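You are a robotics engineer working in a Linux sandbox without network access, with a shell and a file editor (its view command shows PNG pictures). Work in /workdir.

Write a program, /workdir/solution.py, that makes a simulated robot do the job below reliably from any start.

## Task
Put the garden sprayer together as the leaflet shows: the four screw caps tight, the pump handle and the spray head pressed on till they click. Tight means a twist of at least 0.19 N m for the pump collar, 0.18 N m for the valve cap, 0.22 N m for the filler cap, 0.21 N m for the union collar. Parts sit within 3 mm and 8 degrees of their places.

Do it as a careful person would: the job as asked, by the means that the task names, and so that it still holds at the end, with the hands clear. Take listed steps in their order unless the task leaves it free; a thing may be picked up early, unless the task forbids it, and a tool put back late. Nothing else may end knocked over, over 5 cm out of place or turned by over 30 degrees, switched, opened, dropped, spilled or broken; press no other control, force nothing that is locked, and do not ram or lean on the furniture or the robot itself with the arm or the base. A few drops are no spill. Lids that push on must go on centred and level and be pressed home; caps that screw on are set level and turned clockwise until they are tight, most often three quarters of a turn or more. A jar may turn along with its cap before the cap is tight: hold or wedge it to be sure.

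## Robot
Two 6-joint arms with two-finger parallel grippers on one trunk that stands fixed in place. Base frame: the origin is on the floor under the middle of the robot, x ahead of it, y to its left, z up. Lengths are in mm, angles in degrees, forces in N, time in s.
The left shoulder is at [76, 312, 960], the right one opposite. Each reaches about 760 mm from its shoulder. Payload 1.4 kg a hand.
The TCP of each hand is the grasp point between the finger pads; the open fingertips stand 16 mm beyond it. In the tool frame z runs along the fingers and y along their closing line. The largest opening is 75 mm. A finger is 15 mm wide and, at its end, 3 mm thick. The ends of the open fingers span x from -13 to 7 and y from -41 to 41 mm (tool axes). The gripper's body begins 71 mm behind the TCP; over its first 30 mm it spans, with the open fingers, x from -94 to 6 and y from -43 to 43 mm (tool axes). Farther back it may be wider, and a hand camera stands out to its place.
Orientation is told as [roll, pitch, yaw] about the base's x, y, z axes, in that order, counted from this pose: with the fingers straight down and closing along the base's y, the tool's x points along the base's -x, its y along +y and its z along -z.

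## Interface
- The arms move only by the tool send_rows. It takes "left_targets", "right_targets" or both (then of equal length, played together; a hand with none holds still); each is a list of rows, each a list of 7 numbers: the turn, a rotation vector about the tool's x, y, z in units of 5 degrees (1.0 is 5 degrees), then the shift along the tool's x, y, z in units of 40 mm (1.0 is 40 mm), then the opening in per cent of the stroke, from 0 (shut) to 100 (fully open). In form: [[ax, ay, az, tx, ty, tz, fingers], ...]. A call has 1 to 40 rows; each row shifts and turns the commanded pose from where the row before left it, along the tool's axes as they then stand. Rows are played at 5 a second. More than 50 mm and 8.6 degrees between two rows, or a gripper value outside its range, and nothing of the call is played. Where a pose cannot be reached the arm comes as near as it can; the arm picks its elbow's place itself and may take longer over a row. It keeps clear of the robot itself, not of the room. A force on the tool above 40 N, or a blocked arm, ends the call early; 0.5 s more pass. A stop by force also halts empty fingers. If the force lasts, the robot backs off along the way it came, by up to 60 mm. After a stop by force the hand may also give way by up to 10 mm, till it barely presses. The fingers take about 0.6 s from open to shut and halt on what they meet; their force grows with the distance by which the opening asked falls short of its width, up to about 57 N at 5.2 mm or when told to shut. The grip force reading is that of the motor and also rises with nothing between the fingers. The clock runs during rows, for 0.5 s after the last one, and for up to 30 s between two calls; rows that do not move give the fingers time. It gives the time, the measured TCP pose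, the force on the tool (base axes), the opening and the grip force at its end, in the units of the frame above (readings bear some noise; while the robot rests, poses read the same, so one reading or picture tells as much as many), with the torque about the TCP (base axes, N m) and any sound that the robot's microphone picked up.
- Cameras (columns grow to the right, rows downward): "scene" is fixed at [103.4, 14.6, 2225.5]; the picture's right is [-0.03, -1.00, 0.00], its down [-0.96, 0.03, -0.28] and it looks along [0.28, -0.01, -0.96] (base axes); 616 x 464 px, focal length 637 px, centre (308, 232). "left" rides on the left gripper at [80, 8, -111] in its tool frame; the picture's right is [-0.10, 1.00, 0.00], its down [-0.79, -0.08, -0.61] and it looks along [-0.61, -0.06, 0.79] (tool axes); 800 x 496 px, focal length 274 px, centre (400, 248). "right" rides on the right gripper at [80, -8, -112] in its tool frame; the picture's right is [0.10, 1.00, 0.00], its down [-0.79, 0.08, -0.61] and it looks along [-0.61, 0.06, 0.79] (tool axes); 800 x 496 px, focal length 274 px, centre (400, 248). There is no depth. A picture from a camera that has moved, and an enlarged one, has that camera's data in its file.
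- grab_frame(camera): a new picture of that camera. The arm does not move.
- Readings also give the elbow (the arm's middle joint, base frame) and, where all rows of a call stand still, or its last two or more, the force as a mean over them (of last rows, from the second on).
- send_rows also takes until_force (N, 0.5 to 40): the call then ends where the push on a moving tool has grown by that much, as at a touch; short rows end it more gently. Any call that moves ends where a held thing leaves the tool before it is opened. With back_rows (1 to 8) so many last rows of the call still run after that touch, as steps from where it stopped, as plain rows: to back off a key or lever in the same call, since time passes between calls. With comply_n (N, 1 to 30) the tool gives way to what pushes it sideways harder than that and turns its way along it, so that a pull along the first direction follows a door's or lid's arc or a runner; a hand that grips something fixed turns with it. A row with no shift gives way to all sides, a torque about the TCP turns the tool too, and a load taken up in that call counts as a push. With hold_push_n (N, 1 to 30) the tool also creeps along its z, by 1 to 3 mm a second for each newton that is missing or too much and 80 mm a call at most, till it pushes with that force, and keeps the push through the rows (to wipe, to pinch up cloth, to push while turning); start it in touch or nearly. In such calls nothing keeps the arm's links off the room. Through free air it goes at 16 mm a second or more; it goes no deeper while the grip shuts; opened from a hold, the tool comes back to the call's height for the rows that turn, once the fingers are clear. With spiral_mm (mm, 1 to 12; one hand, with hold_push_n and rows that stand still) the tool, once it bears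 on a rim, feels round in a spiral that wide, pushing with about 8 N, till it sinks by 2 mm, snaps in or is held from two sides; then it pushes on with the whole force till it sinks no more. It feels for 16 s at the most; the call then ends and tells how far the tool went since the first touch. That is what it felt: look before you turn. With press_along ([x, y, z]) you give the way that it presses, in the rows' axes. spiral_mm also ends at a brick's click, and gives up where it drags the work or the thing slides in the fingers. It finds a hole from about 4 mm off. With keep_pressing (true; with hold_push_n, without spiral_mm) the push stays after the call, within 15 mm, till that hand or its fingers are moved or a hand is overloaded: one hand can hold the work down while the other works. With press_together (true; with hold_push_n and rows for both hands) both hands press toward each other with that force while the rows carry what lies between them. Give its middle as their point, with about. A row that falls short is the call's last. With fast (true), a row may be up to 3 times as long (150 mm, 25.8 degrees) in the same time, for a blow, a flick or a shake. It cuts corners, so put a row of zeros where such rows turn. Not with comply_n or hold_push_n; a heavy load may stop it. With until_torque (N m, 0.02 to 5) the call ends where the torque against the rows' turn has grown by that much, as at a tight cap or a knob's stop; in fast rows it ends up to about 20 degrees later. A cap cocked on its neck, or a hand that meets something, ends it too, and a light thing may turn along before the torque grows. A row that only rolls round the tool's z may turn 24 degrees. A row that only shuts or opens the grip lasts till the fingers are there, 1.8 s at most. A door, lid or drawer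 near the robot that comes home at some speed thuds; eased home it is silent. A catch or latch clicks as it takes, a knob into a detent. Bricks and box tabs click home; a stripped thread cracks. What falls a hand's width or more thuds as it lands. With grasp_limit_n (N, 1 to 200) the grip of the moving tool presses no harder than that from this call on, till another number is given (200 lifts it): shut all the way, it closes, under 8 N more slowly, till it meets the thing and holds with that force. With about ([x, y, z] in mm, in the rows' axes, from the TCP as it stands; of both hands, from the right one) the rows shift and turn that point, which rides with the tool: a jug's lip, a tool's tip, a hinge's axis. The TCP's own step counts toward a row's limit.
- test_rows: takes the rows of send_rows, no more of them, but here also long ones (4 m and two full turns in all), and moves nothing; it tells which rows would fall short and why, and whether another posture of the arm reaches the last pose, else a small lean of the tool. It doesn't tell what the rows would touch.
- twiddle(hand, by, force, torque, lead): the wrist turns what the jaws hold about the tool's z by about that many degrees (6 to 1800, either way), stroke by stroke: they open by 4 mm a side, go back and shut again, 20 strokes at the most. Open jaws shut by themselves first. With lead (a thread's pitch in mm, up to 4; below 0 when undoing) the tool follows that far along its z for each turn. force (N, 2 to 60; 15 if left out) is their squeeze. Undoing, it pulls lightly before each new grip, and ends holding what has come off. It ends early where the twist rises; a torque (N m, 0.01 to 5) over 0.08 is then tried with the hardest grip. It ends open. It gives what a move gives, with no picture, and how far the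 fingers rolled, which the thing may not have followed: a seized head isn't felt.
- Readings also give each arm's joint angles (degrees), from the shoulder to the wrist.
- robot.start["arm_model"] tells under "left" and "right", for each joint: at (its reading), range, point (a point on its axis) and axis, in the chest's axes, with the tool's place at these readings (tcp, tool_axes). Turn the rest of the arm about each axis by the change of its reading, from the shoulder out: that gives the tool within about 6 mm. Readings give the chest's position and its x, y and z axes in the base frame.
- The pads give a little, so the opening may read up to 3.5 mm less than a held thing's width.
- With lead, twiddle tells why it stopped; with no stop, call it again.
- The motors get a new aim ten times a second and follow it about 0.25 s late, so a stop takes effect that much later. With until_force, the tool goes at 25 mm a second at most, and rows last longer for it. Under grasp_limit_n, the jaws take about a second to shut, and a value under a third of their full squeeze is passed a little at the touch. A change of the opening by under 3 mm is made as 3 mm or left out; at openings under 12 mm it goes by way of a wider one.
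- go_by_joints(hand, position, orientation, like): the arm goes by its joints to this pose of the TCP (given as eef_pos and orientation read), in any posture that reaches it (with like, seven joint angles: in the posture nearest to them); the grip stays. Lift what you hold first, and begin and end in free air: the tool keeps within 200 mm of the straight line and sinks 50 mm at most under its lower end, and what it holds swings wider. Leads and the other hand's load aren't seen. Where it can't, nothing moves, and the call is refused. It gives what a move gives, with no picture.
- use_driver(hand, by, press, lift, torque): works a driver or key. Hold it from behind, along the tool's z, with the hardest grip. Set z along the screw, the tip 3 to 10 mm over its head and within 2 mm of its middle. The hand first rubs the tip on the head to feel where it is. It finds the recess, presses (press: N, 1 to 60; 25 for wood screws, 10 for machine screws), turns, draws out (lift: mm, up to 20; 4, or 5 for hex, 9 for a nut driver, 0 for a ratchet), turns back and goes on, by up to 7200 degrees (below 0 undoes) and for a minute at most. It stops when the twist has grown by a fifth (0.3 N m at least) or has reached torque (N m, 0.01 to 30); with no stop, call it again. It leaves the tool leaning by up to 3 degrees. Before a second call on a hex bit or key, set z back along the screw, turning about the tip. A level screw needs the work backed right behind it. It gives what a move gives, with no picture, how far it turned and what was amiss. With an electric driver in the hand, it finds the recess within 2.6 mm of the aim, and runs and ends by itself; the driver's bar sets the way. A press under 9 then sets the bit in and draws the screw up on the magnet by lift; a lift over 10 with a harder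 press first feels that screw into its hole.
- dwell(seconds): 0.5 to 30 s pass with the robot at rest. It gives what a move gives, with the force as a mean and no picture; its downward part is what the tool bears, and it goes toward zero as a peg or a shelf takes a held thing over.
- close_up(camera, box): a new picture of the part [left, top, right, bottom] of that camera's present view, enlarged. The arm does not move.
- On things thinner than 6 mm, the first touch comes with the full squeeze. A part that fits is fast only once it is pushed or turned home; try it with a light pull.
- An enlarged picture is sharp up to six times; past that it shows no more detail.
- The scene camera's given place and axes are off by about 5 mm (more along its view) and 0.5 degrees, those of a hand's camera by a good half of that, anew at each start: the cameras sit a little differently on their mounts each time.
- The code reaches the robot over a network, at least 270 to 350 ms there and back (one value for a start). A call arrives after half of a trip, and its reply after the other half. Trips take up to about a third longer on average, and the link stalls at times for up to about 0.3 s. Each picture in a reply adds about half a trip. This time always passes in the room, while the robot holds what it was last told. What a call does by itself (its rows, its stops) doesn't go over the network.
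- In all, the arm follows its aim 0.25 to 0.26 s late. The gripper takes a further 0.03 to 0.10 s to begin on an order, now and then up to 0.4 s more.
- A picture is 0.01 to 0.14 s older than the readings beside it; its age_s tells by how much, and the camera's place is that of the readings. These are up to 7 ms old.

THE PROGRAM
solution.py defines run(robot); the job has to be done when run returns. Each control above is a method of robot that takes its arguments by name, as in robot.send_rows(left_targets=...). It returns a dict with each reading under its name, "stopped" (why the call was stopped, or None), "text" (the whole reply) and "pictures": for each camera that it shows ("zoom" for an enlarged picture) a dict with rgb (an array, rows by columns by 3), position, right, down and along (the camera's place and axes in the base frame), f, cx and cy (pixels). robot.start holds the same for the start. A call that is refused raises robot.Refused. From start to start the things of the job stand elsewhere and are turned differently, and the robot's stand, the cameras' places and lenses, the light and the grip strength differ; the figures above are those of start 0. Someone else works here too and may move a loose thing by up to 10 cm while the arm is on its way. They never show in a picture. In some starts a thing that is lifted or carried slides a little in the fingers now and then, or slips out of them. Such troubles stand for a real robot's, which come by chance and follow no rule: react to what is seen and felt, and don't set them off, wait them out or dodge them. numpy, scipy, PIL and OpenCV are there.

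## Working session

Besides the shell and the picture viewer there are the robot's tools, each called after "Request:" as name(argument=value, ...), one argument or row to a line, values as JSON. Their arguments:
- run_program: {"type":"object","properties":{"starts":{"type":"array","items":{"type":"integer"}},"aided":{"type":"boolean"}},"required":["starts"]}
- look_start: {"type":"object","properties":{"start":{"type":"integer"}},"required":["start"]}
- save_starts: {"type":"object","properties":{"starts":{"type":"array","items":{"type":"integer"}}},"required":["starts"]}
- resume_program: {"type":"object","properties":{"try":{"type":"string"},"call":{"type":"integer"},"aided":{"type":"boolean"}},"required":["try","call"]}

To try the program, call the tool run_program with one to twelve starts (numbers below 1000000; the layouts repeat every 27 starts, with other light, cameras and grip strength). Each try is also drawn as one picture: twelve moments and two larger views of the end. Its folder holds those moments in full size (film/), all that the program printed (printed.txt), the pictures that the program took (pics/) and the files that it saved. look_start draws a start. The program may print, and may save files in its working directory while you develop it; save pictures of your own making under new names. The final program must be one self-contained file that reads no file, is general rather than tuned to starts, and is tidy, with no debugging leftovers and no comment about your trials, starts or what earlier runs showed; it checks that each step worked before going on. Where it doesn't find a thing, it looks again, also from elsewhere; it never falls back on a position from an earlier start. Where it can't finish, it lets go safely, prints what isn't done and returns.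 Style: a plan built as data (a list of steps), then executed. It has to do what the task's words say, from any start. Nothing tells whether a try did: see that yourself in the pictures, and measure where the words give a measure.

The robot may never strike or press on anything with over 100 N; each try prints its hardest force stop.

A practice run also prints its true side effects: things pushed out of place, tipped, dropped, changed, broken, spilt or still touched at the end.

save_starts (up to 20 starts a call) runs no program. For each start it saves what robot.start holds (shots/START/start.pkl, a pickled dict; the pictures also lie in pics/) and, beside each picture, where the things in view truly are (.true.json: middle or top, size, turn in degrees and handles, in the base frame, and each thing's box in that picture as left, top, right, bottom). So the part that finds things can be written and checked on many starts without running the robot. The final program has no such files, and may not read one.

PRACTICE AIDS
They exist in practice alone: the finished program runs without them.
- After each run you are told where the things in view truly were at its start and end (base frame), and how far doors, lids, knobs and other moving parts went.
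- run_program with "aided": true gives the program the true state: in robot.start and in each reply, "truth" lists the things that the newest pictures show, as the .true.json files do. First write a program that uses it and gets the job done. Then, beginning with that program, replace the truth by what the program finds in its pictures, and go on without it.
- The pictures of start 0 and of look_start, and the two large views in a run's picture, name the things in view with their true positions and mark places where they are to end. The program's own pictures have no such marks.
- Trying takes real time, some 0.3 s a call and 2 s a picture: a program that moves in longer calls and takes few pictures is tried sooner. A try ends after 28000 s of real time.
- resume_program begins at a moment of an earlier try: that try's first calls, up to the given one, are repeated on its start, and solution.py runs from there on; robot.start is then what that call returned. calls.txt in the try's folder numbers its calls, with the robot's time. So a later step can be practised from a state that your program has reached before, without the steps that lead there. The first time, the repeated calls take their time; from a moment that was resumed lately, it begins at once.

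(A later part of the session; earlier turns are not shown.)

```bash
cd /workdir/runs/008_start1 && python - <<'E'
import pickle,numpy as np
np.set_printoptions(precision=2,suppress=True,linewidth=200,floatmode='fixed',sign=' ')
L=pickle.load(open('log.pkl','rb'))
for i in range(1,52):
    l,p=L[i],L[i-1]
    print(i,l['n'],l['rest'],*[x for h in('left','right')[:2 if i<16 else 1] for x in('dcmd',l[h][0]-p[h][0],'dq',l[h][1]-p[h][1],'lag',l[h][0]-l[h][1])][(2 if i<31 else 0):] if i>=16 else [x for h in('left','right') for x in('dq',l[h][1]-p[h][1],'lag',l[h][0]-l[h][1])])
E
```

```text
1 3 0 dq [ 1.85  1.69  2.25  0.65  1.14  0.82] lag [ 0.12  0.13  0.08  0.53  0.44  0.67] dq [ 1.90  2.21  1.35  0.95  1.61  1.98] lag [-0.03  0.29 -0.04  0.66  0.85  0.48]
2 1 0 dq [ 0.01  0.02  0.00  0.06  0.07  0.11] lag [ 0.11  0.10  0.08  0.47  0.37  0.56] dq [ 0.04  0.03  0.03  0.03  0.02  0.12] lag [-0.07  0.26 -0.07  0.63  0.83  0.36]
3 1 15 dq [ 0.03 -0.04  0.10 -0.07 -0.01  0.02] lag [ 0.08  0.14 -0.02  0.54  0.38  0.54] dq [ 0.01  0.02  0.25  0.03  0.14  0.09] lag [-0.08  0.24 -0.32  0.60  0.70  0.27]
4 1 0 dq [-0.26 -0.09 -0.01 -0.00  0.01 -0.06] lag [ 0.14  0.03 -0.22  0.34  0.17  0.40] dq [-0.24 -0.04 -0.33 -0.02  0.03 -0.04] lag [-0.04  0.08 -0.18  0.42  0.47  0.11]
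5 1 0 dq [-0.08  0.05 -0.51  0.06 -0.01 -0.10] lag [ 0.03 -0.22  0.09  0.08 -0.01  0.30] dq [-0.18 -0.04 -0.21  0.05  0.05 -0.06] lag [-0.06 -0.09 -0.17  0.17  0.23 -0.03]
6 1 0 dq [-0.13 -0.03 -0.20  0.04 -0.05  0.06] lag [-0.05 -0.39  0.09 -0.16 -0.16  0.04] dq [-0.30 -0.02 -0.12  0.04 -0.00  0.00] lag [ 0.03 -0.27 -0.25 -0.07  0.03 -0.23]
7 1 0 dq [-0.04 -0.40 -0.07 -0.02 -0.18  0.03] lag [-0.20 -0.19 -0.04 -0.34 -0.18 -0.19] dq [-0.23 -0.21 -0.22 -0.16 -0.02 -0.11] lag [ 0.07 -0.26 -0.23 -0.11 -0.16 -0.33]
8 1 0 dq [-0.33 -0.10 -0.20  0.00 -0.02 -0.05] lag [-0.07 -0.28 -0.04 -0.54 -0.36 -0.34] dq [-0.21 -0.26 -0.32 -0.03 -0.15  0.08] lag [ 0.08 -0.20 -0.11 -0.28 -0.21 -0.61]
9 1 0 dq [-0.32 -0.40  0.03 -0.35  0.07 -0.14] lag [ 0.05 -0.09 -0.27 -0.40 -0.62 -0.40] dq [-0.01 -0.20 -0.14  0.05 -0.11 -0.25] lag [-0.11 -0.20 -0.17 -0.53 -0.30 -0.56]
10 1 0 dq [-0.04  0.02 -0.60 -0.06 -0.46 -0.08] lag [-0.11 -0.31  0.14 -0.53 -0.37 -0.52] dq [-0.27 -0.04 -0.59  0.03 -0.03 -0.21] lag [-0.05 -0.36  0.22 -0.76 -0.47 -0.55]
11 1 0 dq [-0.37 -0.18 -0.10 -0.02  0.04 -0.17] lag [ 0.06 -0.32  0.03 -0.71 -0.61 -0.55] dq [-0.34 -0.27  0.10 -0.22 -0.05 -0.18] lag [ 0.09 -0.29 -0.08 -0.74 -0.62 -0.57]
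12 1 0 dq [-0.07 -0.26 -0.25 -0.15 -0.44 -0.10] lag [-0.06 -0.26  0.08 -0.76 -0.36 -0.65] dq [-0.05 -0.28 -0.21 -0.31 -0.41 -0.34] lag [-0.06 -0.21 -0.07 -0.63 -0.41 -0.43]
13 1 0 dq [-0.41 -0.27  0.03 -0.46  0.02 -0.22] lag [ 0.14 -0.19 -0.15 -0.50 -0.58 -0.63] dq [-0.28 -0.01 -0.48 -0.11 -0.04 -0.29] lag [ 0.02 -0.40  0.21 -0.72 -0.57 -0.34]
14 1 0 dq [ 0.02 -0.11 -0.28 -0.16 -0.42 -0.10] lag [-0.08 -0.27 -0.07 -0.54 -0.36 -0.73] dq [-0.21 -0.11 -0.15 -0.14 -0.16 -0.15] lag [ 0.03 -0.49  0.16 -0.78 -0.61 -0.39]
15 1 0 dq [-0.11 -0.23 -0.34 -0.11 -0.23 -0.49] lag [-0.17 -0.24  0.07 -0.63 -0.33 -0.44] dq [-0.23 -0.36  0.00 -0.35 -0.10 -0.31] lag [ 0.06 -0.34 -0.05 -0.63 -0.71 -0.28]
16 3 0 dq [-2.02 -1.90 -1.73 -2.09 -1.91 -1.82] lag [-0.15 -0.34 -0.20 -0.54 -0.42 -0.62]
17 1 0 dq [ 0.04 -0.00 -0.31  0.11 -0.08 -0.06] lag [-0.19 -0.34  0.10 -0.65 -0.34 -0.56]
18 1 15 dq [ 0.00 -0.03 -0.02 -0.04 -0.01 -0.00] lag [-0.19 -0.31  0.12 -0.61 -0.34 -0.56]
19 1 0 dq [ 0.30  0.10  0.12 -0.11 -0.15  0.09] lag [-0.29 -0.21  0.20 -0.30  0.01 -0.44]
20 1 0 dq [ 0.11  0.01  0.58  0.10  0.04  0.04] lag [-0.20 -0.03 -0.18 -0.20  0.17 -0.28]
21 1 0 dq [ 0.15  0.30  0.04 -0.04  0.05 -0.03] lag [-0.14 -0.12 -0.02  0.04  0.32 -0.05]
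22 1 0 dq [ 0.03  0.16 -0.06  0.09  0.09  0.04] lag [ 0.02 -0.08  0.24  0.14  0.43  0.11]
23 1 0 dq [ 0.32  0.14  0.17 -0.01 -0.05  0.12] lag [-0.10 -0.03  0.27  0.35  0.68  0.20]
24 1 0 dq [ 0.21  0.08  0.38  0.03  0.17  0.12] lag [-0.11  0.09  0.08  0.52  0.71  0.28]
25 1 0 dq [ 0.18  0.56 -0.03  0.27  0.26  0.19] lag [-0.09 -0.26  0.32  0.45  0.64  0.30]
26 1 0 dq [ 0.06  0.04  0.30  0.23  0.41  0.07] lag [ 0.05 -0.10  0.21  0.42  0.43  0.42]
27 1 0 dq [ 0.33  0.12  0.24  0.05  0.11  0.22] lag [-0.08 -0.02  0.18  0.57  0.52  0.41]
28 1 0 dq [-0.08  0.31  0.05  0.40  0.50 -0.04] lag [ 0.20 -0.13  0.33  0.37  0.22  0.64]
29 1 0 dq [ 0.42  0.07  0.37  0.07  0.03  0.22] lag [-0.03  0.00  0.16  0.50  0.39  0.63]
30 1 0 dq [ 0.30  0.27  0.13  0.02 -0.06  0.54] lag [-0.12 -0.07  0.23  0.69  0.65  0.28]
31 2 1 dcmd [-3.83  0.73 -1.42 -1.13 -0.54 -5.05] dq [-3.98  0.76 -1.16  0.06  0.05 -4.28] lag [ 0.02 -0.10 -0.03 -0.50  0.06 -0.48]
32 2 1 dcmd [ 0.39 -0.31  0.57  0.08  0.68  0.89] dq [ 0.30 -0.19  0.33 -0.13  0.25  0.09] lag [ 0.11 -0.21  0.21 -0.29  0.49  0.32]
33 8 4 dcmd [ 0.67  0.02  0.04  0.17  0.10  0.92] dq [ 0.96  0.03  0.02 -0.01  0.04  1.02] lag [-0.19 -0.22  0.23 -0.11  0.56  0.22]
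34 3 4 dcmd [ 1.06 -0.46 -1.13  0.21 -0.11  2.33] dq [ 0.81 -0.36 -1.00  0.00  0.13  2.23] lag [ 0.06 -0.32  0.09  0.09  0.32  0.33]
35 2 4 dcmd [ 0.27  0.03  0.01  0.24  0.05 -0.06] dq [ 0.24 -0.20  0.25 -0.05 -0.02  0.04] lag [ 0.09 -0.09 -0.15  0.38  0.39  0.23]
36 2 4 dcmd [-2.95 -0.87  1.21 -1.44  3.94 -2.78] dq [-2.63 -0.92  1.28 -0.74  3.46 -1.67] lag [-0.23 -0.04 -0.22 -0.32  0.86 -0.89]
37 8 1 dcmd [ 1.15  0.65  0.35 -0.01 -1.30  0.27] dq [ 0.96  0.57  0.21  0.04 -0.29 -0.28] lag [-0.04  0.04 -0.08 -0.36 -0.15 -0.34]
38 2 4 dcmd [ 0.49  0.04  0.26  0.49 -0.53  0.65] dq [ 0.47  0.22  0.09  0.01 -0.32  0.07] lag [-0.02 -0.14  0.09  0.12 -0.36  0.24]
39 2 4 dcmd [ 0.78  0.19  0.25 -0.03 -0.51  0.48] dq [ 0.80  0.16  0.23  0.03 -0.53  0.44] lag [-0.03 -0.10  0.11  0.06 -0.34  0.27]
40 8 0 dcmd [ 0.46  1.12  5.09 -0.21  1.56  0.86] dq [ 0.36  0.97  5.16  0.03  0.75  0.75] lag [ 0.07  0.04  0.05 -0.17  0.47  0.38]
41 2 1 dcmd [ 0.27 -0.28 -0.97  0.22 -0.81  0.37] dq [ 0.42 -0.04 -0.54 -0.03 -0.15  0.46] lag [-0.08 -0.19 -0.39  0.08 -0.19  0.29]
42 2 1 dcmd [ 0.26  0.41 -0.56  0.63 -4.32 -0.92] dq [ 0.03  0.26 -0.83  0.22 -3.76 -0.16] lag [ 0.15 -0.04 -0.13  0.48 -0.74 -0.47]
43 2 0 dcmd [ 0.34 -0.12 -0.23 -0.47  0.61  0.26] dq [ 0.47 -0.03 -0.06  0.10 -0.03  0.06] lag [ 0.02 -0.13 -0.29 -0.09 -0.10 -0.27]
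44 8 4 dcmd [ 0.03  0.44 -1.35  2.84  1.46  2.97] dq [ 0.13  0.23 -1.21  1.98  0.74  2.44] lag [-0.08  0.08 -0.44  0.78  0.62  0.26]
45 3 1 dcmd [-0.87  1.51 -2.03 -2.72 -1.83 -3.21] dq [-0.78  1.61 -2.40 -1.39 -0.92 -2.25] lag [-0.17 -0.01 -0.07 -0.55 -0.29 -0.70]
46 2 1 dcmd [ 0.10 -1.97  0.90 -1.88  1.09  0.39] dq [ 0.15 -1.70  0.73 -1.86  0.23 -0.15] lag [-0.22 -0.29  0.10 -0.57  0.57 -0.17]
47 3 4 dcmd [ 0.14 -0.93 -0.42 -1.96 -0.10 -1.11] dq [ 0.02 -0.94 -0.18 -1.81  0.10 -0.61] lag [-0.10 -0.28 -0.14 -0.72  0.38 -0.67]
48 8 1 dcmd [ 0.08 -0.78 -0.27  0.91  0.17 -0.19] dq [-0.01 -0.48 -0.58 -0.05  0.05 -0.38] lag [-0.01 -0.58  0.17  0.24  0.50 -0.47]
49 3 1 dcmd [-0.50 -0.55 -0.13  3.57 -0.14  0.74] dq [-0.43 -1.09  0.09  3.09  0.12  0.04] lag [-0.08 -0.04 -0.05  0.71  0.24  0.23]
50 2 4 dcmd [ 0.23  0.41 -0.05  0.11 -0.04  0.33] dq [ 0.17  0.13  0.16  0.11 -0.11  0.07] lag [-0.02  0.24 -0.26  0.70  0.31  0.48]
51 8 1 dcmd [ 0.28  0.22  0.17  0.11  0.06  0.48] dq [ 0.43  0.32  0.06  0.24 -0.02  0.66] lag [-0.18  0.14 -0.15  0.58  0.39  0.30]
```

```bash
cd /workdir; ls -la . src dev runs; wc -l src/*.py; cat src/a_geom.py src/b_chain.py src/c_solids.py
```

```text
.:
total 40
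drwxr-xr-x  8 agent agent 4096 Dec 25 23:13 .
drwxr-xr-x 22 root  root  4096 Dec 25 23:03 ..
drwxr-xr-x  3 agent agent 4096 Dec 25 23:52 dev
-rw-r--r--  1 agent agent  835 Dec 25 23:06 mont.py
drwxr-xr-x  2 agent agent 4096 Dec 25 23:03 pics
drwxr-xr-x 10 agent agent 4096 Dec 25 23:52 runs
drwxr-xr-x 36 agent agent 4096 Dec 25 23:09 shots
-rw-r--r--  1 agent agent 1287 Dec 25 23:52 solution.py
drwxr-xr-x  3 agent agent 4096 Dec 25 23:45 src
drwxr-xr-x  3 agent agent 4096 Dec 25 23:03 start0

dev:
total 387516
drwxr-xr-x 3 agent agent      4096 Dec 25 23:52 .
drwxr-xr-x 8 agent agent      4096 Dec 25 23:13 ..
-rw-r--r-- 1 agent agent 166460490 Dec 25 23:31 L6.pkl
-rw-r--r-- 1 agent agent     15640 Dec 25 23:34 P13.pkl
-rw-r--r-- 1 agent agent    114299 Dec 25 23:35 P15.pkl
-rw-r--r-- 1 agent agent      1999 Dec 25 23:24 P9.pkl
drwxr-xr-x 2 agent agent      4096 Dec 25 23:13 __pycache__
-rw-r--r-- 1 agent agent      2226 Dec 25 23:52 exp1.py
-rw-r--r-- 1 agent agent      1933 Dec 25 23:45 fake.py
-rw-r--r-- 1 agent agent      2589 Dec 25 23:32 pfit.py
-rw-r--r-- 1 agent agent      2472 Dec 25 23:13 rb.py
-rw-r--r-- 1 agent agent    493275 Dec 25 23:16 ref.png
-rw-r--r-- 1 agent agent 114801185 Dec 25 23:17 sfm.pkl
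-rw-r--r-- 1 agent agent      4320 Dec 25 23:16 sfm.py
-rw-r--r-- 1 agent agent 114801219 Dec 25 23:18 sfm2.pkl
-rw-r--r-- 1 agent agent       906 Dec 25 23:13 t1.py
-rw-r--r-- 1 agent agent       308 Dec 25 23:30 t10.py
-rw-r--r-- 1 agent agent      2180 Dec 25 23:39 t11.py
-rw-r--r-- 1 agent agent      1075 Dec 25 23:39 t12.py
-rw-r--r-- 1 agent agent      5559 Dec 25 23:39 t13.py
-rw-r--r-- 1 agent agent       759 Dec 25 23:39 t14.py
-rw-r--r-- 1 agent agent      2541 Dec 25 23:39 t15.py
-rw-r--r-- 1 agent agent       715 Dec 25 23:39 t16.py
-rw-r--r-- 1 agent agent      1343 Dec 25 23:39 t17.py
-rw-r--r-- 1 agent agent       599 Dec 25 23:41 t18.py
-rw-r--r-- 1 agent agent       602 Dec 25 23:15 t2.py
-rw-r--r-- 1 agent agent       733 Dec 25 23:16 t3.py
-rw-r--r-- 1 agent agent      1150 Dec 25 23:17 t4.py
-rw-r--r-- 1 agent agent      1894 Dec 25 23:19 t5.py
-rw-r--r-- 1 agent agent      1540 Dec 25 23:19 t6.py
-rw-r--r-- 1 agent agent       862 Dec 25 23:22 t7.py
-rw-r--r-- 1 agent agent      1582 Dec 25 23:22 t8.py
-rw-r--r-- 1 agent agent      2641 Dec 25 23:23 t9.py
-rw-r--r-- 1 agent agent      1446 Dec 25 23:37 viz.py

runs:
total 40
drwxr-xr-x 10 agent agent 4096 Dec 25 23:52 .
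drwxr-xr-x  8 agent agent 4096 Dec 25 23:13 ..
drwxr-xr-x  4 agent agent 4096 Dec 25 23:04 001_start0
drwxr-xr-x  4 agent agent 4096 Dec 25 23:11 004_start0
drwxr-xr-x  4 agent agent 4096 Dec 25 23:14 005_start13
drwxr-xr-x  4 agent agent 4096 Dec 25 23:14 005_start28
drwxr-xr-x  4 agent agent 4096 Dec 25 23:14 005_start30
drwxr-xr-x  4 agent agent 4096 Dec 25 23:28 006_start57
drwxr-xr-x  5 agent agent 4096 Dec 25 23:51 007_start1
drwxr-xr-x  4 agent agent 4096 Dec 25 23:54 008_start1

src:
total 108
drwxr-xr-x 3 agent agent  4096 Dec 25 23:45 .
drwxr-xr-x 8 agent agent  4096 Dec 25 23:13 ..
drwxr-xr-x 2 agent agent  4096 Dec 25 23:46 __pycache__
-rw-r--r-- 1 agent agent  2607 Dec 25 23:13 a_geom.py
-rw-r--r-- 1 agent agent  4693 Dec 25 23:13 b_chain.py
-rw-r--r-- 1 agent agent 10396 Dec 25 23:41 c_solids.py
-rw-r--r-- 1 agent agent 12156 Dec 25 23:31 d_fit.py
-rw-r--r-- 1 agent agent  4083 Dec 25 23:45 e_calib.py
-rw-r--r-- 1 agent agent  8953 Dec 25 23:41 f_shapes.py
-rw-r--r-- 1 agent agent  8186 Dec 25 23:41 g_arm.py
-rw-r--r-- 1 agent agent 13840 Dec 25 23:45 h_cell.py
-rw-r--r-- 1 agent agent  1417 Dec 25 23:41 hooks.py
-rw-r--r-- 1 agent agent  6425 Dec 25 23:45 j_grasp.py
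-rw-r--r-- 1 agent agent  4162 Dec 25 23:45 k_skill.py
   90 src/a_geom.py
   90 src/b_chain.py
  207 src/c_solids.py
  235 src/d_fit.py
   88 src/e_calib.py
  176 src/f_shapes.py
  175 src/g_arm.py
  250 src/h_cell.py
   29 src/hooks.py
  130 src/j_grasp.py
   80 src/k_skill.py
 1550 total
import numpy as np
from scipy.spatial.transform import Rotation

# --------------------------------------------------------------------------------------
# Geometry helpers. A pose is a 4 x 4 matrix; lengths are in mm.
# --------------------------------------------------------------------------------------

UP = np.array([0.0, 0.0, 1.0])
TOOL_DOWN = np.diag([-1.0, 1.0, -1.0])


def unit(v):
    v = np.asarray(v, float)
    return v / np.maximum(np.linalg.norm(v, axis=-1, keepdims=True), 1e-12)


def rot(vector):
    return Rotation.from_rotvec(np.asarray(vector, float)).as_matrix()


def rotvec(matrix):
    return Rotation.from_matrix(matrix).as_rotvec()


def pose(position=(0, 0, 0), rotation=None):
    T = np.eye(4)
    T[:3, 3] = position
    if rotation is not None:
        T[:3, :3] = rotation
    return T


def inv(T):
    return pose(-T[:3, :3].T @ T[:3, 3], T[:3, :3].T)


def apply(T, points):
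    return np.asarray(points, float) @ T[:3, :3].T + T[:3, 3]


def shifted(T, by):
    return pose(by) @ T


def turned(T, vector, about):
    R = rot(vector)
    return pose(about - R @ about, R) @ T


def angle_between(a, b):
    return float(np.degrees(np.arctan2(np.linalg.norm(np.cross(a, b)), np.dot(a, b))))


def swing(a, b):
    """The shortest turn, as a rotation vector, that takes direction a to b."""
    return unit(np.cross(a, b)) * np.radians(angle_between(a, b))


def wrap(degrees):
    return (degrees + 180.0) % 360.0 - 180.0


def axis_pose(origin, axis, side=None):
    """A pose whose z is the axis and whose x points toward side."""
    z = unit(axis)
    if side is None:
        side = np.array([1.0, 0, 0]) if abs(z[0]) < 0.9 else np.array([0, 1.0, 0])
    y = unit(np.cross(z, side))
    return pose(origin, np.column_stack([np.cross(y, z), y, z]))


def tool_axes(yaw, tilt):
    """Tool axes with a level closing line; the fingers lean by tilt toward the heading yaw."""
    yaw, tilt = np.broadcast_arrays(np.radians(yaw), np.radians(tilt))
    cy, sy, ct, st = np.cos(yaw), np.sin(yaw), np.cos(tilt), np.sin(tilt)
    x = np.stack([-ct * cy, -ct * sy, -st], -1)
    y = np.stack([-sy, cy, 0 * cy], -1)
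    z = np.stack([st * cy, st * sy, -ct], -1)
    return np.stack([x, y, z], -1)


def blend(A, B, share):
    turn = rotvec(B[:3, :3] @ A[:3, :3].T)
    return pose(A[:3, 3] + share * (B[:3, 3] - A[:3, 3]), rot(share * turn) @ A[:3, :3])


def gap(A, B):
    """Distance in mm and angle in degrees between two poses."""
    return (float(np.linalg.norm(A[:3, 3] - B[:3, 3])),
            float(np.degrees(np.linalg.norm(rotvec(A[:3, :3].T @ B[:3, :3])))))
from a_geom import *

# --------------------------------------------------------------------------------------
# Arm kinematics
# --------------------------------------------------------------------------------------


class Chain:
    """Closed-form kinematics of one arm, with its measures taken from the arm model.

    Its six angles are: heading, shoulder, elbow, wrist pitch, wrist yaw and roll, in degrees;
    with all of them zero the arm stands straight up.
    """

    JOINTS = [0, 1, 3, 4, 5, 6]

    def __init__(self, model, chest):
        points = np.array(model["point"])[self.JOINTS] + chest
        axes = np.array(model["axis"])[self.JOINTS]
        tool = pose(np.array(model["tcp"]) + chest, np.array(model["tool_axes"]).T)
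        x, z = tool[:3, 0], tool[:3, 2]
        wrist = points[5] + z * np.dot(points[4] - points[5], z)
        self.base = np.array([points[0, 0], points[0, 1], points[1, 2]])
        self.shoulder = np.linalg.norm(points[1] - self.base)
        self.upper = np.linalg.norm(points[2] - points[1])
        self.fore = np.linalg.norm(points[3] - points[2])
        self.neck = np.linalg.norm(wrist - points[3])
        self.hand = np.array([np.dot(tool[:3, 3] - wrist, x), 0, np.dot(tool[:3, 3] - wrist, z)])
        angles = self.solve(tool[None])[0][0]
        signs = np.sign(np.sum(self.frames(angles)[1] * axes, axis=1))
        span = np.array(model["range"])[self.JOINTS] - np.array(model["at"])[self.JOINTS, None]
        self.limits = np.sort(angles[:, None] + signs[:, None] * span, axis=1)

    def solve(self, tools):
        """Angles for an array of tool poses, and by how many mm the arm is short of stretched."""
        R, z = tools[:, :3, :3], tools[:, :3, 2]
        wrist = tools[:, :3, 3] - R @ self.hand - self.base
        heading = np.arctan2(wrist[:, 1], wrist[:, 0])
        out = np.stack([np.cos(heading), np.sin(heading), 0 * heading], 1)
        side = np.stack([-out[:, 1], out[:, 0], 0 * heading], 1)
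        pitch = np.arctan2(np.sum(z * out, 1), z[:, 2]) % (2 * np.pi)
        yaw = np.arcsin(np.clip(np.sum(z * side, 1), -1, 1))
        ahead = out * np.cos(pitch)[:, None] - UP * np.sin(pitch)[:, None]
        roll = np.arctan2(-np.sum(ahead * R[:, :, 1], 1), np.sum(ahead * R[:, :, 0], 1))
        r = np.hypot(wrist[:, 0], wrist[:, 1]) - self.shoulder - self.neck * np.sin(pitch)
        h = wrist[:, 2] - self.neck * np.cos(pitch)
        far = np.hypot(r, h)
        cosine = (far ** 2 - self.upper ** 2 - self.fore ** 2) / (2 * self.upper * self.fore)
        elbow = np.arccos(np.clip(cosine, -1, 1))
        lean = np.arctan2(r, h) - np.arctan2(self.fore * np.sin(elbow),
                                             self.upper + self.fore * np.cos(elbow))
        angles = np.stack([heading, lean, elbow, pitch - lean - elbow, yaw, roll], 1)
        return np.degrees(angles), self.upper + self.fore - far

    def slack(self, tools):
        """How far each pose is from the nearest limit of the arm, in degrees or mm."""
        angles, spare = self.solve(tools)
        room = np.minimum(angles - self.limits[:, 0], self.limits[:, 1] - angles).min(axis=1)
        return np.minimum(room, spare)

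    def angles(self, tool):
        return self.solve(tool[None])[0][0]

    def frames(self, angles):
        """Joint points, joint axes and the tool pose; angles may be an array of postures."""
        q = np.radians(np.asarray(angles, float))
        heading, yaw, roll = q[..., 0, None], q[..., 4, None], q[..., 5, None]
        zero = 0 * heading
        out = np.concatenate([np.cos(heading), np.sin(heading), zero], -1)
        side = np.concatenate([-np.sin(heading), np.cos(heading), zero], -1)
        leans = np.cumsum(q[..., 1:4], -1)[..., None]
        links = out[..., None, :] * np.sin(leans) + UP * np.cos(leans)
        base = self.base + zero
        shoulder = base + self.shoulder * out
        elbow = shoulder + self.upper * links[..., 0, :]
        bend = elbow + self.fore * links[..., 1, :]
        wrist = bend + self.neck * links[..., 2, :]
        ahead = np.cross(side, links[..., 2, :])
        z = links[..., 2, :] * np.cos(yaw) + side * np.sin(yaw)
        x = ahead * np.cos(roll) + np.cross(z, ahead) * np.sin(roll)
        tool = np.zeros(q.shape[:-1] + (4, 4))
        tool[..., :3, :3] = np.stack([x, np.cross(z, x), z], -1)
        tool[..., :3, 3] = wrist + tool[..., :3, :3] @ self.hand
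        tool[..., 3, 3] = 1
        points = np.stack([base, shoulder, elbow, bend, wrist, wrist], -2)
        axes = np.stack([UP + zero, side, side, side, -ahead, z], -2)
        return points, axes, tool

    def tool(self, angles):
        return self.frames(angles)[2]
from b_chain import *
from scipy.spatial import ConvexHull

# --------------------------------------------------------------------------------------
# Solids. Each tells its edges as seen from an eye, what it hides, and how far points are
# from it. An edge sample is a point, the edge's direction, the outward normal and a kind.
# --------------------------------------------------------------------------------------

OUTLINE, CREASE, PRINTED = 0, 1, 2


def stack_edges(pieces):
    if not pieces:
        return np.zeros((0, 3)), np.zeros((0, 3)), np.zeros((0, 3)), np.zeros(0, int)
    return tuple(np.concatenate(column) for column in zip(*pieces))


def straight_edge(a, b, normal, kind, spacing):
    count = max(1, int(np.linalg.norm(b - a) / spacing))
    share = (np.arange(count)[:, None] + 0.5) / count
    return (a + share * (b - a), np.tile(unit(b - a), (count, 1)), np.tile(normal, (count, 1)),
            np.full(count, kind))


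class Lathe:
    """A solid of revolution, from a closed outline of (radius, height) that runs anticlockwise."""

    def __init__(self, outline, place=None):
        self.place = np.eye(4) if place is None else place
        self.a = np.array(outline, float)
        self.b = np.roll(self.a, -1, axis=0)
        along = unit(self.b - self.a)
        self.normals = np.column_stack([along[:, 1], -along[:, 0]])
        before = np.roll(along, 1, axis=0)
        self.bends = np.arctan2(before[:, 0] * along[:, 1] - before[:, 1] * along[:, 0],
                                np.sum(before * along, 1))
        self.radius, self.low, self.high = self.a[:, 0].max(), *np.sort(self.a[:, 1])[[0, -1]]
        self.centre = apply(self.place, [0, 0, (self.low + self.high) / 2])
        self.size = np.hypot(self.radius, (self.high - self.low) / 2)

    def edges(self, eye, spacing):
        eye = apply(inv(self.place), eye)
        far, bearing = np.hypot(eye[0], eye[1]), np.arctan2(eye[1], eye[0])
        pieces = []
        for i, (r, z) in enumerate(self.a):
            now, before = self.normals[i], self.normals[i - 1]
            if r > 0 and abs(self.bends[i]) > 0.1:
                count = max(16, int(2 * np.pi * r / spacing))
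                phi = (np.arange(count) + 0.5) * 2 * np.pi / count
                out = np.column_stack([np.cos(phi + bearing), np.sin(phi + bearing), 0 * phi])
                facing = [n[0] * (far * np.cos(phi) - r) + n[1] * (eye[2] - z) > 0
                          for n in (now, before)]
                outline = (facing[0] != facing[1]) & (self.bends[i] > 0)
                keep = outline | (facing[0] & facing[1] & (abs(self.bends[i]) > 0.7))
                mean = unit(now + before)
                pieces.append(((out * r + UP * z)[keep], np.cross(UP, out)[keep],
                               (out * mean[0] + UP * mean[1])[keep],
                               np.where(outline, OUTLINE, CREASE)[keep]))
            if now[0] > 0.05 and np.linalg.norm(self.b[i] - self.a[i]) > min(2.0, spacing):
                cosine = (now[0] * r - now[1] * (eye[2] - z)) / (now[0] * max(far, 1e-6))
                for sign in (-1, 1) if abs(cosine) < 1 else ():
                    phi = bearing + sign * np.arccos(cosine)
                    out = np.array([np.cos(phi), np.sin(phi), 0])
                    ends = [out * p[0] + UP * p[1] for p in (self.a[i], self.b[i])]
                    pieces.append(straight_edge(*ends, out * now[0] + UP * now[1], OUTLINE, spacing))
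        points, along, normals, kinds = stack_edges(pieces)
        R = self.place[:3, :3]
        return apply(self.place, points), along @ R.T, normals @ R.T, kinds

    def hides(self, eye, points):
        back = inv(self.place)
        p = apply(back, points)[:, :, None]
        d = apply(back, eye)[None, :, None] - p
        rise = self.b[:, 1] - self.a[:, 1]
        flat = np.abs(rise) < 1e-9
        with np.errstate(all="ignore"):
            t = (self.a[flat, 1] - p[:, 2]) / d[:, 2]
            r = np.hypot(p[:, 0] + t * d[:, 0], p[:, 1] + t * d[:, 1])
            hit = ((t > 0) & (t < 1) & ((r - self.a[flat, 0]) * (r - self.b[flat, 0]) < 0)).any(1)
            a, b = self.a[~flat], self.b[~flat]
            slope = (b[:, 0] - a[:, 0]) / rise[~flat]
            r0, r1 = a[:, 0] + slope * (p[:, 2] - a[:, 1]), slope * d[:, 2]
            square = d[:, 0] ** 2 + d[:, 1] ** 2 - r1 ** 2
            half = p[:, 0] * d[:, 0] + p[:, 1] * d[:, 1] - r0 * r1
            root = np.sqrt(half ** 2 - square * (p[:, 0] ** 2 + p[:, 1] ** 2 - r0 ** 2))
            for t in ((root - half) / square, (-root - half) / square):
                z = p[:, 2] + t * d[:, 2]
                hit |= ((t > 0) & (t < 1) & ((z - a[:, 1]) * (z - b[:, 1]) < 0)).any(1)
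        return hit

    def distance(self, points):
        p = apply(inv(self.place), points)
        q = np.column_stack([np.hypot(p[:, 0], p[:, 1]), p[:, 2]])[:, None] - self.a
        along = self.b - self.a
        share = np.clip(np.sum(q * along, 2) / np.sum(along ** 2, 1), 0, 1)
        nearest = np.linalg.norm(q - share[..., None] * along, axis=2)
        nearest = nearest[:, (self.a[:, 0] > 0) | (self.b[:, 0] > 0)].min(1)
        level = (q[..., 1] >= 0) != (q[..., 1] >= along[:, 1])
        crossed = level & (self.normals[:, 0] * np.sum(q * self.normals, 2) < 0)
        return np.where(crossed.sum(1) % 2, -nearest, nearest)

    def surface(self, spacing):
        rings = []
        for a, b in zip(self.a, self.b):
            for share in np.arange(0, 1, min(1.0, spacing / np.linalg.norm(b - a))):
                r, z = a + share * (b - a)
                phi = np.linspace(0, 2 * np.pi, max(6, int(2 * np.pi * r / spacing)), endpoint=False)
                rings.append(np.column_stack([r * np.cos(phi), r * np.sin(phi), z + 0 * phi]))
        return apply(self.place, np.concatenate(rings))


class Hull:
    """The convex hull of some points."""

    def __init__(self, points):
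        hull = ConvexHull(points)
        self.corners = hull.points[hull.vertices]
        self.triangles = hull.points[hull.simplices]
        self.planes = np.unique(np.round(hull.equations, 6), axis=0)
        self.centre = (hull.min_bound + hull.max_bound) / 2
        self.size = np.linalg.norm(self.corners - self.centre, axis=1).max()
        face, slot = np.nonzero(hull.neighbors > np.arange(len(hull.simplices))[:, None])
        sides = np.stack([hull.equations[face], hull.equations[hull.neighbors[face, slot]]], 1)
        ends = hull.points[hull.simplices[face[:, None], (slot[:, None] + [1, 2]) % 3]]
        flatness = np.sum(sides[:, 0, :3] * sides[:, 1, :3], 1)
        real = flatness < 0.9999
        self.sides, self.ends, self.sharp = sides[real], ends[real], flatness[real] < 0.7

    def edges(self, eye, spacing):
        facing = self.sides[..., :3] @ eye + self.sides[..., 3] > 0
        outline = facing[:, 0] != facing[:, 1]
        long = np.linalg.norm(self.ends[:, 0] - self.ends[:, 1], axis=1) > spacing / 2
        return stack_edges([
            straight_edge(*self.ends[i], unit(self.sides[i, :, :3].sum(0)),
                          OUTLINE if outline[i] else CREASE, spacing)
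            for i in np.nonzero(long & (outline | (facing.all(1) & self.sharp)))[0]])

    def hides(self, eye, points):
        start = points @ self.planes[:, :3].T + self.planes[:, 3]
        rate = (eye - points) @ self.planes[:, :3].T
        t = -start / np.where(np.abs(rate) < 1e-9, 1e-9, rate)
        enter = np.where(rate < 0, t, 0).max(1)
        return enter < np.where(rate < 0, 1, t).min(1).clip(max=1)

    def distance(self, points):
        return (points @ self.planes[:, :3].T + self.planes[:, 3]).max(1)

    def surface(self, spacing):
        edges = [straight_edge(a, b, UP, CREASE, spacing)[0] for a, b in self.ends]
        return np.concatenate(edges + [self.corners])


class Lines:
    """Edges of one kind, given by their ends; they hide and obstruct nothing."""

    def __init__(self, lines, normal, kind):
        self.lines, self.normal, self.kind = np.array(lines, float), np.array(normal, float), kind
        self.centre, self.size = self.lines.mean((0, 1)), 0.0

    def edges(self, eye, spacing):
        return stack_edges([straight_edge(a, b, self.normal, self.kind, spacing) for a, b in self.lines])


def box(xs, ys, zs, rounding=0.0):
    spans = [(min(s) + rounding, max(s) - rounding) for s in (xs, ys, zs)]
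    arc = np.linspace(0, np.pi / 2, 4)
    eighth = np.array([[np.cos(a) * np.cos(b), np.sin(a) * np.cos(b), np.sin(b)]
                       for a in arc for b in arc]) * rounding
    return np.concatenate([[spans[0][i], spans[1][j], spans[2][k]] + eighth * (2 * np.array([i, j, k]) - 1)
                           for i in (0, 1) for j in (0, 1) for k in (0, 1)])


class Thing:
    """Solids at a pose. Those of a thing that isn't crisp only hide and obstruct."""

    def __init__(self, name, solids, place=None, crisp=True):
        self.name, self.solids, self.crisp = name, solids, crisp
        self.pose = np.eye(4) if place is None else place

    def edges(self, eye, spacing):
        eye = apply(inv(self.pose), eye)
        points, along, normals, kinds = stack_edges([s.edges(eye, spacing) for s in self.solids])
        R = self.pose[:3, :3]
        return apply(self.pose, points), along @ R.T, normals @ R.T, kinds

    def hides(self, eye, points):
        back = inv(self.pose)
        eye, points = apply(back, eye), apply(back, points)
        rays = unit(points - eye)
        hidden = np.zeros(len(points), bool)
        for solid in self.solids:
            near = ~hidden & (np.linalg.norm(np.cross(rays, solid.centre - eye), axis=1) < solid.size)
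            if near.any():
                hidden[near] = solid.hides(eye, points[near])
        return hidden

    def distance(self, points, within):
        """Distance of each point, or its value of within where it is farther than that."""
        points = apply(inv(self.pose), points)
        result = np.broadcast_to(within, len(points)).astype(float)
        for solid in self.solids:
            if solid.size:
                offsets = points - solid.centre
                near = np.nonzero(np.einsum("ij,ij->i", offsets, offsets) < (solid.size + within) ** 2)[0]
                if len(near):
                    result[near] = np.minimum(result[near], solid.distance(points[near]))
        return result
```

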